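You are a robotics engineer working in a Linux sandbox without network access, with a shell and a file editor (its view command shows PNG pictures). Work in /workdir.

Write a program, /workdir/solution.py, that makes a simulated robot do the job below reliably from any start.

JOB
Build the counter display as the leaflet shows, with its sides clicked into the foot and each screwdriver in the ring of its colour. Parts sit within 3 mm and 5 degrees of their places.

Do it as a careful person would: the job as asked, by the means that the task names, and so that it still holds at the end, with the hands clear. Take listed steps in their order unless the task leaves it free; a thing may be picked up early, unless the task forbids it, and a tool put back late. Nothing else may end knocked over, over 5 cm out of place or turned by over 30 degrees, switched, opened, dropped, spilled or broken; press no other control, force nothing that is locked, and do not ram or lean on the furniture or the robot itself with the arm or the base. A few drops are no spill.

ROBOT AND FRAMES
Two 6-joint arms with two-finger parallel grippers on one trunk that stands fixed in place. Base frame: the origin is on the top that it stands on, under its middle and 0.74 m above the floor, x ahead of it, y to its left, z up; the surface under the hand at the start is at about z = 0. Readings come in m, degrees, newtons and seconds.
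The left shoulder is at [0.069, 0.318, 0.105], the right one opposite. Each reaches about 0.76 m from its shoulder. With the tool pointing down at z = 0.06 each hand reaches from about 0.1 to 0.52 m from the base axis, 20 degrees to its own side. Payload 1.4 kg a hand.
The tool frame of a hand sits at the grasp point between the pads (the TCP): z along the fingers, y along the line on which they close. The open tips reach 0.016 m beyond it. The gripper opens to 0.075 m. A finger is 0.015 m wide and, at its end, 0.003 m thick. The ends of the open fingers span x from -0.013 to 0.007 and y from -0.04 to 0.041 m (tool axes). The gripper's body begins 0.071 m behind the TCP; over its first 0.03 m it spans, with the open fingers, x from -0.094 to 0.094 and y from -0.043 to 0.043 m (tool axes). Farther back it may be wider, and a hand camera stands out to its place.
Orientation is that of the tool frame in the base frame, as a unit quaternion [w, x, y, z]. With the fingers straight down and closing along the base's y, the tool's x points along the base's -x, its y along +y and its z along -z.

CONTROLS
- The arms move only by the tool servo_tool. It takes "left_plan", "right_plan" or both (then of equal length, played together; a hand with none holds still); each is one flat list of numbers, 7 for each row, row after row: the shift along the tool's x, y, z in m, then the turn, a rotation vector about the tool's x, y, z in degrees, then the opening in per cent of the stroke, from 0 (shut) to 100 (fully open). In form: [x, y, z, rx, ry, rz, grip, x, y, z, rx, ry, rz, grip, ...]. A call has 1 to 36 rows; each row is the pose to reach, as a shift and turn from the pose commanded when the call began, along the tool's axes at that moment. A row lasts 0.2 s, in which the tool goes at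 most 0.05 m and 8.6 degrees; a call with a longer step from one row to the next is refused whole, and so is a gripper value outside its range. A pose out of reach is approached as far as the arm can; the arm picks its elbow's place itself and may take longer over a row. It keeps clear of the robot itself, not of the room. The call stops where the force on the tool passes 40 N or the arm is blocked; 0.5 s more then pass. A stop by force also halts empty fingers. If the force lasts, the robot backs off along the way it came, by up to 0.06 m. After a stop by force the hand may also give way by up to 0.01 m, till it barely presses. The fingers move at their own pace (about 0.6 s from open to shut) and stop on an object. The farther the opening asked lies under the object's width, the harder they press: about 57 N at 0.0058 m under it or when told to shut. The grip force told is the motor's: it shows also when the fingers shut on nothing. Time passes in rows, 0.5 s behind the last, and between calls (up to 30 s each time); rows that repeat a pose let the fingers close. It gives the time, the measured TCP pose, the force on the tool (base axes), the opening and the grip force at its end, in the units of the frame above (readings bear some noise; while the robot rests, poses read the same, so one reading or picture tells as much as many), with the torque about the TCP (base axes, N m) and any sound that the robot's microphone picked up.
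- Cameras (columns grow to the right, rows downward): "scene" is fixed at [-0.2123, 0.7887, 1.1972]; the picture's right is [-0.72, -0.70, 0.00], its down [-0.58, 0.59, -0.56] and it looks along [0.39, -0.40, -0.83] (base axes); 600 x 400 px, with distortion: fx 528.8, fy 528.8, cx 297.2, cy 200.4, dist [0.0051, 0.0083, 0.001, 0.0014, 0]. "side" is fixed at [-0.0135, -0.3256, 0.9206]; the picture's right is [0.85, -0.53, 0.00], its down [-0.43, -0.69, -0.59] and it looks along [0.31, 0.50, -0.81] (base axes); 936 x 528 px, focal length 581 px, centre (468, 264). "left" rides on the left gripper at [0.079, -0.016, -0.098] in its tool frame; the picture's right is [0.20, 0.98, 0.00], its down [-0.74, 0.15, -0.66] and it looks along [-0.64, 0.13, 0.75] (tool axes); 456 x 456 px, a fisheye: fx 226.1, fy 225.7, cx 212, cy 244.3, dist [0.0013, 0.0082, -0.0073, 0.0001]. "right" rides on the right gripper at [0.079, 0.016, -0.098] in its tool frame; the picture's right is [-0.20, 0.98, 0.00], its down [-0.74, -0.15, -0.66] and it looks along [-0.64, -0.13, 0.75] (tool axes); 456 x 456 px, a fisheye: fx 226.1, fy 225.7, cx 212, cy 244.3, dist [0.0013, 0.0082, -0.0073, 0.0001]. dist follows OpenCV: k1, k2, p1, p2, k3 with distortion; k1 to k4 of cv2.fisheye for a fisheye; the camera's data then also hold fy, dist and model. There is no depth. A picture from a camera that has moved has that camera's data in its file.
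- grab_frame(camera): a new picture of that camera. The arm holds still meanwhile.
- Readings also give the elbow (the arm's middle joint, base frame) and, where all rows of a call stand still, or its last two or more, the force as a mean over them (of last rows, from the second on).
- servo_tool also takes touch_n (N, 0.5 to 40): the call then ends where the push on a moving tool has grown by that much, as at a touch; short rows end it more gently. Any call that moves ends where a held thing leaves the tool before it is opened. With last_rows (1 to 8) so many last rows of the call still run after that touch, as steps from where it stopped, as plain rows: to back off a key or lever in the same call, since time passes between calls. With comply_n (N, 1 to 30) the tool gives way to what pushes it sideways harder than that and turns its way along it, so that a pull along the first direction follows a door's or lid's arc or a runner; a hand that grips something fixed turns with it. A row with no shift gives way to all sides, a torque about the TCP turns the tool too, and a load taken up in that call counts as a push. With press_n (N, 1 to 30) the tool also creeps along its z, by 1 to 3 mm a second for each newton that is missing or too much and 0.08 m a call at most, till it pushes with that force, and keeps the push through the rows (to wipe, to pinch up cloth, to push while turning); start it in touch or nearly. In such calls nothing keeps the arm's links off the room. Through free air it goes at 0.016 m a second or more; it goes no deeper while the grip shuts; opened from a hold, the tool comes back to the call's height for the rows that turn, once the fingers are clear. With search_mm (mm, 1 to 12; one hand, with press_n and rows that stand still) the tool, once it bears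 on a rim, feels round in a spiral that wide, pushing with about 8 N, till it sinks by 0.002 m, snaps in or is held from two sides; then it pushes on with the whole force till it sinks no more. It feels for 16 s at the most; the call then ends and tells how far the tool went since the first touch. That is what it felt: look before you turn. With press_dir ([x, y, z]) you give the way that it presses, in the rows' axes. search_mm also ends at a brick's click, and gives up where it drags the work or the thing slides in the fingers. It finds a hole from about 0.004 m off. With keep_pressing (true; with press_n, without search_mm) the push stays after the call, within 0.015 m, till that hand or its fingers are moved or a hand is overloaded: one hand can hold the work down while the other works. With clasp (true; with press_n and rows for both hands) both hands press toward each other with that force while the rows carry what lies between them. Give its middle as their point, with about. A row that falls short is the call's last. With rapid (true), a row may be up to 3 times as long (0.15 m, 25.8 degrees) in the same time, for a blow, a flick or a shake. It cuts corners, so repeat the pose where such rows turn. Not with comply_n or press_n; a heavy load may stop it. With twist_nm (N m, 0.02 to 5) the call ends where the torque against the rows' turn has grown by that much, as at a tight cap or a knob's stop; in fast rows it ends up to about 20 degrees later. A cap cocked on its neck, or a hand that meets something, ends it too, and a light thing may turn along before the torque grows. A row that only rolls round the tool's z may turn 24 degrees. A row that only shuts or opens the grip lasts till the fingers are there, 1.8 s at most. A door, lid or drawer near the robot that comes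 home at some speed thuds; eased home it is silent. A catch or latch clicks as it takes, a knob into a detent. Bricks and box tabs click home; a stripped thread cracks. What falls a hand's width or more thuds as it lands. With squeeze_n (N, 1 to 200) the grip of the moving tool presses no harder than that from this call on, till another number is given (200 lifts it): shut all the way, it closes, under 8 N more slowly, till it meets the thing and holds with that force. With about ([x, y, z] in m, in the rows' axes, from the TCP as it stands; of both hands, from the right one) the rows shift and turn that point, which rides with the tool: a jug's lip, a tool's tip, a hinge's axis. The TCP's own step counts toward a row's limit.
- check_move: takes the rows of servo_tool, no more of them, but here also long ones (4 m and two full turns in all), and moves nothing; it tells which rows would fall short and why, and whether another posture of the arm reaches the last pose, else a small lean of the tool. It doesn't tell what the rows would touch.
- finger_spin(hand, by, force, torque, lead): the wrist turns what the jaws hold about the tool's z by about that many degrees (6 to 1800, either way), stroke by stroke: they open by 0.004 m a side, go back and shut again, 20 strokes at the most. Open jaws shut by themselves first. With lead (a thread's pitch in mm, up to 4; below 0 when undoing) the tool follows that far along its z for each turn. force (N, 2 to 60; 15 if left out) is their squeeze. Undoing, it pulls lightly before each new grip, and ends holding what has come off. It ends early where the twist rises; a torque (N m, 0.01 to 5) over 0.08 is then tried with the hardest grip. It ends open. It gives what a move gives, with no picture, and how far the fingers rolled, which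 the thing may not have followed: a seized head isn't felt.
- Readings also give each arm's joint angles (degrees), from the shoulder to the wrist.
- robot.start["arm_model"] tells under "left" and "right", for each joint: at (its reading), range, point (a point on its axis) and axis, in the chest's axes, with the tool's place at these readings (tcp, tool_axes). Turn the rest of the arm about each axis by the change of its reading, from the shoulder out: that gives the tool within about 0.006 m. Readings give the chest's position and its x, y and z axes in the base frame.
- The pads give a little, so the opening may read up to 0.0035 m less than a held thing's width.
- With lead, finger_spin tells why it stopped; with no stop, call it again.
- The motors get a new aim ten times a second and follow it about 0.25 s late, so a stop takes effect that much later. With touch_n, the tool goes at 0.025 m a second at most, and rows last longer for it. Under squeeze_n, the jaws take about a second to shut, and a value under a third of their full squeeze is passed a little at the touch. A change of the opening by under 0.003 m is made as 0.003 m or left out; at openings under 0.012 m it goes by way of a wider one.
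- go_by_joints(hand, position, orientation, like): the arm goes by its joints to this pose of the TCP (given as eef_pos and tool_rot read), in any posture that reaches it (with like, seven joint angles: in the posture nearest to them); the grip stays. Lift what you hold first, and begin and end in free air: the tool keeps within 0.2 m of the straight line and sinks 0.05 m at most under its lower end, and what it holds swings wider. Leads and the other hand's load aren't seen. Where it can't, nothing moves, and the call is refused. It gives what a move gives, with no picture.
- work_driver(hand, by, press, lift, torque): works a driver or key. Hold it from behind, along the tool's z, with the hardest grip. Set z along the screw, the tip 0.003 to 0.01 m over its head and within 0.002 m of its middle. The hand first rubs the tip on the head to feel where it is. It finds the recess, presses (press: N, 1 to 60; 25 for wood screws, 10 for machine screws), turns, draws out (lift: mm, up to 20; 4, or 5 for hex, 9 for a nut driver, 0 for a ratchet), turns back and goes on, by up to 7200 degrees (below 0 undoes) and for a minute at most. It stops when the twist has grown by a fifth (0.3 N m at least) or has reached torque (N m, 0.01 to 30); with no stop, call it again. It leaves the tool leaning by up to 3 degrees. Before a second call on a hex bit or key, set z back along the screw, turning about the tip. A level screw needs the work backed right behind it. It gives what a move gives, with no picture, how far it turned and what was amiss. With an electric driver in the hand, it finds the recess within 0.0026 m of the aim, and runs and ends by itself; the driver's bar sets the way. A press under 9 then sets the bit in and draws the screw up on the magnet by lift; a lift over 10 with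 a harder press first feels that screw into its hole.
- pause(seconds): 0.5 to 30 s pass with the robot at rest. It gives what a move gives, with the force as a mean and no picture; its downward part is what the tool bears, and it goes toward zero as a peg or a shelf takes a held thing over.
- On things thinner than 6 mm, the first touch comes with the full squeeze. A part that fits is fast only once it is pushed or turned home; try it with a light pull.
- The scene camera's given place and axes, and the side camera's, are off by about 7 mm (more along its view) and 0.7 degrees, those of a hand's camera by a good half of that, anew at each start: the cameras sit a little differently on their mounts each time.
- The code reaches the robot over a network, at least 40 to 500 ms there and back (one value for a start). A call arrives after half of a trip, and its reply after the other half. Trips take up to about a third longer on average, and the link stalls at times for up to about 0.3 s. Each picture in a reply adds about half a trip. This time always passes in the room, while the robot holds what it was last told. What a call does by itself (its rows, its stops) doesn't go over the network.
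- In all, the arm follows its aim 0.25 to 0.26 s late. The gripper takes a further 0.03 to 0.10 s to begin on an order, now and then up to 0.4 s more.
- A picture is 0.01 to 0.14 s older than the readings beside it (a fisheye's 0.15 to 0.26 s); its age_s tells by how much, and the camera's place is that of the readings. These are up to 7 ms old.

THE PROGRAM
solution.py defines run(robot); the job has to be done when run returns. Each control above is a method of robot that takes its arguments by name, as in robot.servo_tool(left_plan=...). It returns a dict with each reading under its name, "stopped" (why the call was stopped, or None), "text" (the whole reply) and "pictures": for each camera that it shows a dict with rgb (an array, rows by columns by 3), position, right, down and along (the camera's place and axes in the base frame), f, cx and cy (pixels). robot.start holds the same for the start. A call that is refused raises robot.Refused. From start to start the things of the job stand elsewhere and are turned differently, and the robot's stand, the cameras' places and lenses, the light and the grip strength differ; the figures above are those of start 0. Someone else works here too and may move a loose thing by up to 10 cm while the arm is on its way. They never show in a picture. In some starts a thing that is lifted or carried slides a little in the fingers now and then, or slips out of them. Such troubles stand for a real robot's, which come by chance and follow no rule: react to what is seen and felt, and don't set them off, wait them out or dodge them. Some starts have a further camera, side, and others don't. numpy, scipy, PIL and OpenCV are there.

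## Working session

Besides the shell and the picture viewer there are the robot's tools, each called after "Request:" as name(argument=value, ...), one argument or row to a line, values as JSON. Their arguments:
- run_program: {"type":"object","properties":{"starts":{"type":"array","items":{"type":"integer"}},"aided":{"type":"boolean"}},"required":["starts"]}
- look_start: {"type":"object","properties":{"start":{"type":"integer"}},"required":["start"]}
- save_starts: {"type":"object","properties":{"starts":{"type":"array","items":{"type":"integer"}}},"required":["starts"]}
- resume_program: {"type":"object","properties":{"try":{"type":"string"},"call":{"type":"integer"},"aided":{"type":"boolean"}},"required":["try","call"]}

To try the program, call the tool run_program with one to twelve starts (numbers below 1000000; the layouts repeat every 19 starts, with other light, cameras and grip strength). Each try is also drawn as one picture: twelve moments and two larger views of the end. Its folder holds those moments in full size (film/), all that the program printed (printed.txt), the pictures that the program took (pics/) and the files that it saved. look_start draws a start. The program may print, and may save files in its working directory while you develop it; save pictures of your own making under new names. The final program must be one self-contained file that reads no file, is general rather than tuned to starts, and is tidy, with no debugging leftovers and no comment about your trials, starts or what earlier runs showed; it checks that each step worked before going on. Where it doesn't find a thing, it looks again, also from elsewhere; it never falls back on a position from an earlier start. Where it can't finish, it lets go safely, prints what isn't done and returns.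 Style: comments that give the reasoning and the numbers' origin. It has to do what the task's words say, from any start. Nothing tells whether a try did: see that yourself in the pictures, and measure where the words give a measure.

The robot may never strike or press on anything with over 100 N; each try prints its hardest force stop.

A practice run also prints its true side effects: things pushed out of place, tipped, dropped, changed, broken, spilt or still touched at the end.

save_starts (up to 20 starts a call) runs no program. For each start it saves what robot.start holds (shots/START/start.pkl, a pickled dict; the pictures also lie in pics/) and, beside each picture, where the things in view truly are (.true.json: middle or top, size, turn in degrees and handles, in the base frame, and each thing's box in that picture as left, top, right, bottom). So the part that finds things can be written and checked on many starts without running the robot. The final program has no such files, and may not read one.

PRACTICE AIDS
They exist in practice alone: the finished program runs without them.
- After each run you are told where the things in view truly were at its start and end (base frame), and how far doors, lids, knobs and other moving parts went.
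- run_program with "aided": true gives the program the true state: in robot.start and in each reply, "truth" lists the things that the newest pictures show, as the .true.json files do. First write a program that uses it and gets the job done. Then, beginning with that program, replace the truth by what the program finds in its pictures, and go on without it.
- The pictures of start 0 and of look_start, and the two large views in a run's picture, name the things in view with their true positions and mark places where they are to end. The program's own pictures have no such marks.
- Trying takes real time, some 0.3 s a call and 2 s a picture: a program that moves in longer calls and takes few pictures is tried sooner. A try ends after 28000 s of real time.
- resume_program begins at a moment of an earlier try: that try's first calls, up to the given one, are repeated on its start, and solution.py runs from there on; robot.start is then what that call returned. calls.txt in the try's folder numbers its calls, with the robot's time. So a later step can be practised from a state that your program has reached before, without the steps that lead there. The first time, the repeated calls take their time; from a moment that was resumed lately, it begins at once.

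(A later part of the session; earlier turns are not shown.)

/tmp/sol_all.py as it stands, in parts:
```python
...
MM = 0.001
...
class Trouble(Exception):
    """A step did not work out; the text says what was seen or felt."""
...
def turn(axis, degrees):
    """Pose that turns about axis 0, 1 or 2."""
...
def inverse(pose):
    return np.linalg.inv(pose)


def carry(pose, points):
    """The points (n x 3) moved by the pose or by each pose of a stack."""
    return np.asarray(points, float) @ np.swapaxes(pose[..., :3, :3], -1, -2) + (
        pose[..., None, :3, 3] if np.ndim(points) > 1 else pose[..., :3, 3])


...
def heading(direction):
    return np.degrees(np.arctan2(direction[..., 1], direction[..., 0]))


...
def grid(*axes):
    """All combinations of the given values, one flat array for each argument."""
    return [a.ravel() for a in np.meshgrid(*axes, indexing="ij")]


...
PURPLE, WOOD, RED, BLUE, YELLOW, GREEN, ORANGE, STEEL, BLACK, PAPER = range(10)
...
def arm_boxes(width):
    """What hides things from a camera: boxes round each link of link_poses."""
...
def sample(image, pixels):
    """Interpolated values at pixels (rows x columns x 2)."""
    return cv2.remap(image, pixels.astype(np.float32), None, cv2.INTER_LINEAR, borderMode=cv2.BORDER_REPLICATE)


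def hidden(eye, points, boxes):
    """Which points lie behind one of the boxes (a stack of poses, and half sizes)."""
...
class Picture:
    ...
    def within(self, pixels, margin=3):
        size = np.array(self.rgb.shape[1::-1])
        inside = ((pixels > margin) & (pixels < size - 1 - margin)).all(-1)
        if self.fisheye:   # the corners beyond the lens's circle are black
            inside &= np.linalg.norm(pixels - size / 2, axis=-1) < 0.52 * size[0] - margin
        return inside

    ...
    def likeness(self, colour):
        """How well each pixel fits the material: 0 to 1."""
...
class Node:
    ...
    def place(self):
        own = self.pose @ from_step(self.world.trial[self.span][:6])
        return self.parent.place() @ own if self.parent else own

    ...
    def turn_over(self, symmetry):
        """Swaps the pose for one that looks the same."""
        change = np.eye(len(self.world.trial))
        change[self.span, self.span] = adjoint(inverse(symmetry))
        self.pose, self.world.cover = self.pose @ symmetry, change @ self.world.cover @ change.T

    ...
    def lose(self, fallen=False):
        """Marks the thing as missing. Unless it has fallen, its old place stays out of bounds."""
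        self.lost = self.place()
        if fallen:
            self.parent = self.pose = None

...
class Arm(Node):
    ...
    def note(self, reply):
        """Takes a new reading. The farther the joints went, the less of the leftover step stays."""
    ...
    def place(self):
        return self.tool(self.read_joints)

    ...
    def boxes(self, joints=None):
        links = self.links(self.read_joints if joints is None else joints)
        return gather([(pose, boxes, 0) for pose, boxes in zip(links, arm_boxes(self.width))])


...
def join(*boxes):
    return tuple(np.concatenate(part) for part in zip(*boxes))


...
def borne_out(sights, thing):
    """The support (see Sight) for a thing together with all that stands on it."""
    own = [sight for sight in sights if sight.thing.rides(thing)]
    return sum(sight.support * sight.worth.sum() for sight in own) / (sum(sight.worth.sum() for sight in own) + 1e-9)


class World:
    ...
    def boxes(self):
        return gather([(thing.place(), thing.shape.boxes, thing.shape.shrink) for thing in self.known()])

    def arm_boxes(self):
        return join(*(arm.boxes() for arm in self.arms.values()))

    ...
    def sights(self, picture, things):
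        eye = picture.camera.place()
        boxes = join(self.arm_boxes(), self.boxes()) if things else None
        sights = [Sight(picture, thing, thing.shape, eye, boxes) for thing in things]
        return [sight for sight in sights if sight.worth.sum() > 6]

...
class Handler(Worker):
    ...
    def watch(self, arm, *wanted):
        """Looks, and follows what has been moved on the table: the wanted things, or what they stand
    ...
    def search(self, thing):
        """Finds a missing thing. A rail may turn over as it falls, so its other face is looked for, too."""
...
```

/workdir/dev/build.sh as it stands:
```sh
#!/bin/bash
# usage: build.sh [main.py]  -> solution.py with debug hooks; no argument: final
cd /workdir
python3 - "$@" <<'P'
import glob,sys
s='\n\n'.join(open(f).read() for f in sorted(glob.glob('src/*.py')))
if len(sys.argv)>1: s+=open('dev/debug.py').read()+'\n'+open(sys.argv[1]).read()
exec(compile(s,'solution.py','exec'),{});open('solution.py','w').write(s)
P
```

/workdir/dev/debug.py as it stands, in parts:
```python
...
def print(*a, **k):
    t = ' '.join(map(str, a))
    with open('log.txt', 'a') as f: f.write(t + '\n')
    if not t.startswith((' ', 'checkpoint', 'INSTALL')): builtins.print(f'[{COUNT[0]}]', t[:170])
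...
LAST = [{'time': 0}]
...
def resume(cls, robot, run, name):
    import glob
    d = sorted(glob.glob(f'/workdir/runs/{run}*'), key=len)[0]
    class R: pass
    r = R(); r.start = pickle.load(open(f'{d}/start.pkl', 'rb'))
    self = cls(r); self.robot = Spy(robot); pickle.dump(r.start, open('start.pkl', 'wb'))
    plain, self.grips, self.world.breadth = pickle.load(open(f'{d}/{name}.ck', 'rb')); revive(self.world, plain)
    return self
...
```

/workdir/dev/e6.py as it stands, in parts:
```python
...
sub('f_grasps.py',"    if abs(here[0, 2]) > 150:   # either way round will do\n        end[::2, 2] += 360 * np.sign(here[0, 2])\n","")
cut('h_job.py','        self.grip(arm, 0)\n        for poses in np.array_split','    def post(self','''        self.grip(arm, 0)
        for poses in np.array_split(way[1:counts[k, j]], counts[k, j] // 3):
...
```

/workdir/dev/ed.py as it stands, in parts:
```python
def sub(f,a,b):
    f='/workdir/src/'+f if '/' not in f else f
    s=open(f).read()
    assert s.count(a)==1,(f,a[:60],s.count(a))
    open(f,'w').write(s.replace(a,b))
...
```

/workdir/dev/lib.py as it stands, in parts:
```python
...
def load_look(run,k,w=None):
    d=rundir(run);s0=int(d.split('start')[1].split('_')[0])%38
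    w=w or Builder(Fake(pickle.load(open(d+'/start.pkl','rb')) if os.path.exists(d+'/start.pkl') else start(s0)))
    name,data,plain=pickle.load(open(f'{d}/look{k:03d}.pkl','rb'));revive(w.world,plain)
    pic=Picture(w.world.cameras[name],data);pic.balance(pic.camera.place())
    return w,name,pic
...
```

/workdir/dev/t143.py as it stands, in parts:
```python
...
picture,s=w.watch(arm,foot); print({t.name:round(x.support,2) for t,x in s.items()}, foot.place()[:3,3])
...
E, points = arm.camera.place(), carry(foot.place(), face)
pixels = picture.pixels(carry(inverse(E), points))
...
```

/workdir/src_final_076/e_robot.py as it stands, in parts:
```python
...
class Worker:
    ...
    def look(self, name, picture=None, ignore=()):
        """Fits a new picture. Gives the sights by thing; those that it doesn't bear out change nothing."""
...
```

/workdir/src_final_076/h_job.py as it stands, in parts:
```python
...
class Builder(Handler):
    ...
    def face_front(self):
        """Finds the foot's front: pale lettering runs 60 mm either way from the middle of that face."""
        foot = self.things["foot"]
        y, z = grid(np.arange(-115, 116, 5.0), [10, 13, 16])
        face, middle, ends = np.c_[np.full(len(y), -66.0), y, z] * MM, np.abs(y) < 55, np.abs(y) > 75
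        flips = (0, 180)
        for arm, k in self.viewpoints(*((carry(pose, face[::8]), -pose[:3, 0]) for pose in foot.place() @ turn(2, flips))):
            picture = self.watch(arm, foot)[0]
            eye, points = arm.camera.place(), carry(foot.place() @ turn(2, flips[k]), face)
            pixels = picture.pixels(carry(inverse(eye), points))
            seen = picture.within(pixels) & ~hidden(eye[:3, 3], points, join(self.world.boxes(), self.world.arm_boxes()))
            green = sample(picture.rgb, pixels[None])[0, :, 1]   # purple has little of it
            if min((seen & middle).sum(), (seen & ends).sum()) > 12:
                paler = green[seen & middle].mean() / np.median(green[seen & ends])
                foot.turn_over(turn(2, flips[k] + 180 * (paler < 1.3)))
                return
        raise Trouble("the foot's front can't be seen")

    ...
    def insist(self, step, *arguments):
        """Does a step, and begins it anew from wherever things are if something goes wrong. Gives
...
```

View /workdir/v/last.jpg

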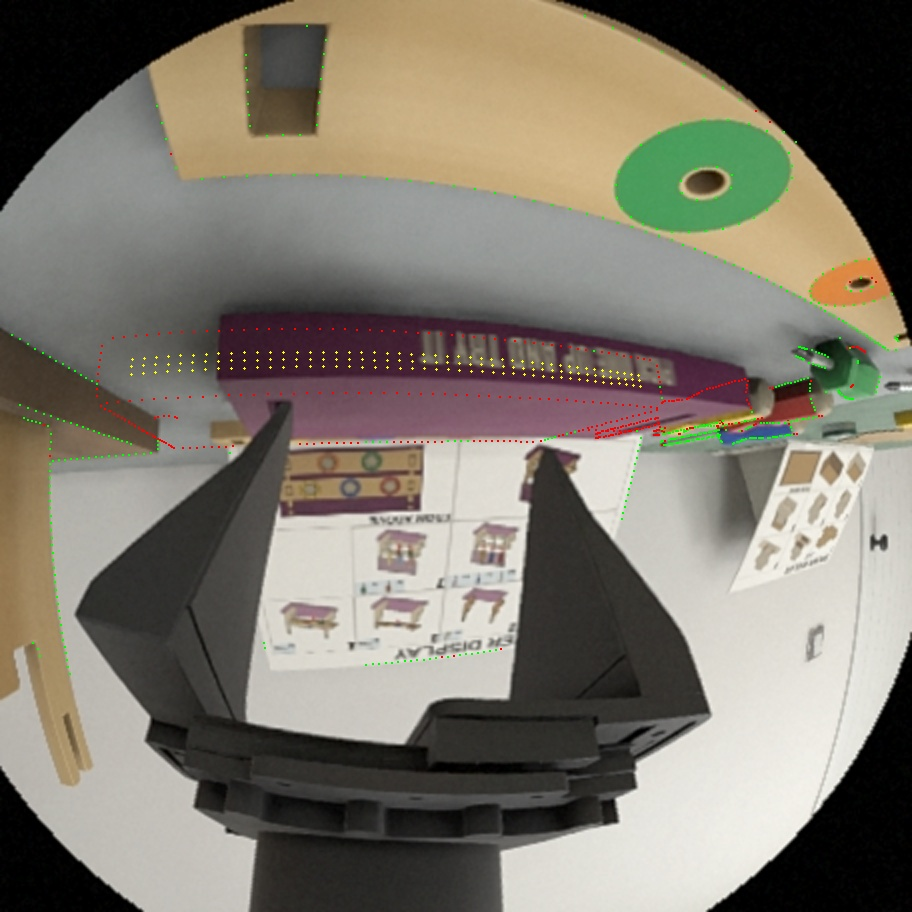

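```bash
cd /workdir; cat > dev/t144.py <<'EOF'
exec(open('/workdir/dev/lib.py').read())
import re
t0=time.time(); rows=[]
for d in sorted(glob.glob('/workdir/runs/0[5-7]*'))[::-1]:
    if not os.path.exists(d+'/front.ck') or not os.path.exists(d+'/log.txt'): continue
    L=open(d+'/log.txt').read().split('checkpoint front')[0]; m=re.findall(r'look (\d+) (\w+) ',L)
    if not m or time.time()-t0>50: continue
    try:
        w,name,pic=load_look(os.path.basename(d),int(m[-1][0])); picture,s=w.look(name,pic)
    except Exception as e: continue
    foot=w.things['foot']; E=w.arms[name].camera.place()
    flip=0 if foot.place()[:3,0]@(foot.place()[:3,3]-E[:3,3])>0 else 180
    y, z = grid(np.arange(-115, 116, 5.0), [10, 13, 16])
    face, middle, ends = np.c_[np.full(len(y), -66.0), y, z] * MM, np.abs(y) < 55, np.abs(y) > 75
    points = carry(foot.place()@turn(2,flip), face); pixels = picture.pixels(carry(inverse(E), points))
    seen = picture.within(pixels) & ~hidden(E[:3, 3], points, join(w.world.boxes(), w.world.arm_boxes()))
    g = sample(picture.rgb, pixels[None])[0, :, 1]; p=sample(picture.likeness(PURPLE), pixels[None])[0]
    rows.append((borne_out(s.values(),foot), p[seen&ends].mean(), g[seen&middle].mean()/np.median(g[seen&ends])))
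r=np.array(rows); print(len(r))
print('borne',np.sort(r[:,0])[:12]); print('purple',np.sort(r[:,1])[:12]); print('paler',np.sort(r[:,2]))
EOF
python3 dev/t144.py; cat >> dev/t143.py <<'EOF'
print('purple', sample(picture.likeness(PURPLE), pixels[None])[0][seen&ends].mean(), borne_out(s.values(),foot))
EOF
python3 dev/t143.py | tail -1; sed -n '/    def survey/,$p' src/e_robot.py
```

```text
74
borne [0.65 0.65 0.65 0.66 0.66 0.67 0.67 0.67 0.67 0.68 0.68 0.69]
purple [0.72 0.96 0.96 0.98 0.98 0.99 0.99 0.99 0.99 1.   1.   1.  ]
paler [0.82 0.84 0.88 0.88 0.91 0.99 0.99 1.19 2.2  2.47 2.47 2.53 2.6  2.67 2.68 2.68 2.71 2.76 2.78 2.78 2.79 2.84 2.85 2.97 3.01 3.05 3.1  3.1  3.11 3.12 3.13 3.14 3.15
 3.15 3.18 3.19 3.21 3.21 3.22 3.22 3.23 3.23 3.26 3.28 3.3  3.34 3.34 3.34 3.37 3.37 3.38 3.4  3.49 3.5  3.52 3.52 3.56 3.56 3.57 3.57 3.63 3.63 3.64 3.7  3.72 3.76
 3.87 3.89 4.   4.03 4.04 4.21 4.64 4.94]
purple 0.35322413 0.1503493655678771
    def survey(self):
        """Finds all parts. The sweeps, with the wrists turned this way and that, also show the arms'
        errors. Each new survey runs the other way round, so as not to repeat a mistake."""
        marks, contradicted = {thing: 0 for thing in self.things.values() if thing.name not in IN_REST}, 0
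        for hand, arm in self.arms.items():
            if arm.place()[2, 3] < 0.2:
                self.rise(arm)
            self.travel(arm, PARK[hand])
        self.forget()
        order = next(self.orders)
        for name in self.world.cameras:
            if name not in HANDS:
                self.discover(name, self.snap(name), marks)
        for sweeps in SWEEPS:
            for hand in HANDS[::order]:
                for joints in sweeps[hand][::order]:
                    self.travel(self.arms[hand], np.array(joints, float))
                    picture = self.snap(hand)
                    self.world.fit_fingers(picture)
                    contradicted += self.discover(hand, picture, marks)
                self.travel(self.arms[hand], PARK[hand])
            if contradicted > 2:   # one part may have been moved and one mistaken; more point to a wrong fit of an arm
                raise Trouble("the cameras disagree")
            if min(marks.values()) > SURE - 0.15:   # less may be a part's mere end at a picture's rim
                break
        missing = [thing.name for thing in marks if thing.pose is None and thing.name != "leaflet"]
        if missing:
            raise Trouble("not found: " + ", ".join(missing))
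        across = [thing.place()[1, 3] for thing in self.world.known() if thing.name not in RINGS]
        self.world.breadth = (min(across), max(across))
```

```bash
cd /workdir; python3 - <<'EOF'
exec(open('dev/ed.py').read())
sub('h_job.py','''        foot = self.things["foot"]
        y, z = grid(np.arange(-115, 116, 5.0), [10, 13, 16])
''','''        foot = self.things["foot"]
        if foot.lost is not None:
            self.search(foot)
        y, z = grid(np.arange(-115, 116, 5.0), [10, 13, 16])
''')
sub('h_job.py','''            picture = self.watch(arm, foot)[0]
            eye, points''','''            picture, sights = self.watch(arm, foot)
            if borne_out(sights.values(), foot) < 0.4:   # a look beside the lettering would pass for a plain face
                foot.lose()
                raise Trouble("the foot is not where it was")
            eye, points''')
sub('h_job.py','''            if min((seen & middle).sum(), (seen & ends).sum()) > 12:
                paler = green[seen & middle].mean() / np.median(green[seen & ends])
                foot.turn_over(turn(2, flips[k] + 180 * (paler < 1.3)))
''','''            purple = sample(picture.likeness(PURPLE), pixels[None])[0]
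            if min((seen & middle).sum(), (seen & ends).sum()) > 12 and purple[seen & ends].mean() > 0.6:
                paler = green[seen & middle].mean() / np.median(green[seen & ends])
                foot.turn_over(turn(2, flips[k] + 180 * (paler < 1.6)))   # about 1 on a plain face, over 2 with lettering
''')
EOF
grep grab runs/076_start231/calls.txt | sed -n 10,13p; cat > dev/x32.py <<'EOF'

def run(robot):
    self = resume(Builder, robot, '077_start231', 'survey')
    LAST[0] = robot.start
    for a in self.arms.values():
        a.note(robot.start); a.aim = a.command = a.read
    def once(*t):
        del self.viewpoints
        yield self.arms['left'], 0
    self.viewpoints = once
    print(self.insist(self.face_front)); print('front', heading(self.things['foot'].place()[:3, 0]), self.things['foot'].place()[:2, 3] * 1e3)
EOF
dev/build.sh dev/x32.py; sed -n 28,36p runs/076_start231/calls.txt
```

```text
26 68.8 s grab_frame
29 76.8 s grab_frame
34 97.3 s grab_frame
38 117.5 s grab_frame
28 76.5 s servo_tool
29 76.8 s grab_frame
30 83.7 s servo_tool
31 86.5 s servo_tool
32 95.9 s servo_tool
33 97.0 s servo_tool
34 97.3 s grab_frame
35 109.2 s servo_tool
36 115.2 s servo_tool
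```

Request:
resume_program(
  try="076_start231",
  call=33,
)

```text
start 231: the program ran to its end; ended at 141 s after 15 calls; force stops 0; side effects: none; picture: runs/078_start231/film.png
truly, at the start (base frame, m): display foot middle [0.351, 0.159, 0.013], turned -95.0 degrees; display sign middle [0.288, -0.156, 0.06], turned 1.0 degrees; green stubby screwdriver middle [0.223, 0.362, 0.013], turned -3.0 degrees; orange stubby screwdriver middle [0.197, 0.488, 0.013], turned 36.0 degrees; two-hole rail middle [0.162, 0.228, 0.007], turned 88.0 degrees; red screwdriver middle [0.365, 0.433, 0.013], turned 90.0 degrees; blue screwdriver middle [0.44, 0.514, 0.013], turned 87.0 degrees; yellow screwdriver middle [0.388, 0.38, 0.013], turned 87.0 degrees; three-hole rail middle [0.465, 0.165, 0.007], turned -90.0 degrees; stepped display side middle [0.247, -0.016, 0.101], turned -89.0 degrees; stepped display side middle [0.248, -0.086, 0.101], turned -89.0 degrees; clear model cover middle [0.425, -0.37, 0.012], turned -90.0 degrees; yellow selector cam middle [0.265, -0.273, 0.029], turned -20.0 degrees; toothed ratchet wheel middle [0.275, -0.36, 0.025], turned -90.0 degrees; yellow bit holder carton middle [0.245, 0.71, 0.008], turned 5.0 degrees; wide bronze bush middle [0.27, -0.45, 0.005], turned -90.0 degrees
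truly, at the end (base frame, m): display foot middle [0.333, 0.214, 0.013], turned -94.0 degrees; display sign middle [0.288, -0.156, 0.06], turned 1.0 degrees; green stubby screwdriver middle [0.223, 0.362, 0.013], turned -3.0 degrees; orange stubby screwdriver middle [0.197, 0.488, 0.013], turned 36.0 degrees; two-hole rail middle [0.162, 0.228, 0.007], turned 88.0 degrees; red screwdriver middle [0.365, 0.433, 0.013], turned 90.0 degrees; blue screwdriver middle [0.44, 0.514, 0.013], turned 87.0 degrees; yellow screwdriver middle [0.388, 0.38, 0.013], turned 87.0 degrees; three-hole rail middle [0.465, 0.165, 0.007], turned -90.0 degrees; stepped display side middle [0.247, -0.016, 0.101], turned -89.0 degrees; stepped display side middle [0.248, -0.086, 0.101], turned -89.0 degrees; slotted panel rest middle [0.288, -0.086, 0.013], turned -89.0 degrees; wide bronze bush middle [0.27, -0.45, 0.005], turned -90.0 degrees; toothed ratchet wheel middle [0.275, -0.36, 0.025], turned -90.0 degrees; ratchet model base middle [0.325, -0.62, 0.037], turned -90.0 degrees; yellow selector cam middle [0.265, -0.273, 0.029], turned -20.0 degrees
truly, parts that move: brown mailer right inner wall turns from 90 (shut) to 0 (open) degrees: -0 at the start, -0 to -0 on the way, -0 at the end
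[1] face_front: the foot is not where it was
[5] True
[5] front -3.995182035366664 [330.99 209.56]
```

```bash
cd /workdir; dev/build.sh; md5sum solution.py; cut -c1-150 runs/078*/log.txt | grep -v "^   [a-z]" | head -30; sed -n '/    def face_front/,/    def slide/p' solution.py
```

```text
d08da9d30ce88782e62432191bab6bb2  solution.py
  look 1 left c1 t97 [-0.3 -3.3 -0.  -0.3  0.3  0.2] foot:0.15/157 leaflet:0.39/17 yellow:0.28/49 rest:1.00/27 first:0.99/38 two:0.96/148 blue:0.87/30
face_front: the foot is not where it was
checkpoint presearch0 call 3 time 101.5
 SEARCH foot
  look 2 scene c4 t102 [ 3.   1.5 -6.5 -0.2  0.   0. ] foot:0.00/13 leaflet:0.71/57 first:0.92/29 three:0.91/104 two:0.83/55 blue:0.63/13
     found foot 1.12 [331. 211.  -0.]
  look 3 side c5 t102 [-0.2 -3.5  7.4 -0.1 -0.  -0.3] foot:1.00/6 rest:0.80/10 leaflet:0.81/50 first:0.86/11 three:0.88/70 two:0.80/58 blue:0.76/16
  look 4 right c10 t120 [-0.2 -0.2 -0.9 -0.3  0.  -0.2] foot:0.95/159 rest:0.91/33 leaflet:0.84/54 sign:0.84/46 first:0.97/77 second:0.95/117 three:0.
  look 5 left c15 t141 [-0.3 -2.7 -0.5  0.   0.2  0.4] foot:0.67/144 rest:0.74/21 leaflet:0.95/19 first:0.90/8 two:0.97/247 yellow:0.55/19 blue:0.77/2
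checkpoint front call 15 time 140.8
True
front -3.995182035366664 [330.99 209.56]
    def face_front(self):
        """Finds the foot's front: pale lettering runs 60 mm either way from the middle of that face."""
        foot = self.things["foot"]
        if foot.lost is not None:
            self.search(foot)
        y, z = grid(np.arange(-115, 116, 5.0), [10, 13, 16])
        face, middle, ends = np.c_[np.full(len(y), -66.0), y, z] * MM, np.abs(y) < 55, np.abs(y) > 75
        flips = (0, 180)
        for arm, k in self.viewpoints(*((carry(pose, face[::8]), -pose[:3, 0]) for pose in foot.place() @ turn(2, flips))):
            picture, sights = self.watch(arm, foot)
            if borne_out(sights.values(), foot) < 0.4:   # a look beside the lettering would pass for a plain face
                foot.lose()
                raise Trouble("the foot is not where it was")
            eye, points = arm.camera.place(), carry(foot.place() @ turn(2, flips[k]), face)
            pixels = picture.pixels(carry(inverse(eye), points))
            seen = picture.within(pixels) & ~hidden(eye[:3, 3], points, join(self.world.boxes(), self.world.arm_boxes()))
            green = sample(picture.rgb, pixels[None])[0, :, 1]   # purple has little of it
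            purple = sample(picture.likeness(PURPLE), pixels[None])[0]
            if min((seen & middle).sum(), (seen & ends).sum()) > 12 and purple[seen & ends].mean() > 0.6:
                paler = green[seen & middle].mean() / np.median(green[seen & ends])
                foot.turn_over(turn(2, flips[k] + 180 * (paler < 1.6)))   # about 1 on a plain face, over 2 with lettering
                return
        raise Trouble("the foot's front can't be seen")

    def slide(self, way):
```

```bash
cd /workdir; cp solution.py final_079.py; rm -rf src_final_079; cp -r src src_final_079; grep -c "pickle\|open(" solution.py; md5sum solution.py
```

```text
0
d08da9d30ce88782e62432191bab6bb2  solution.py
```

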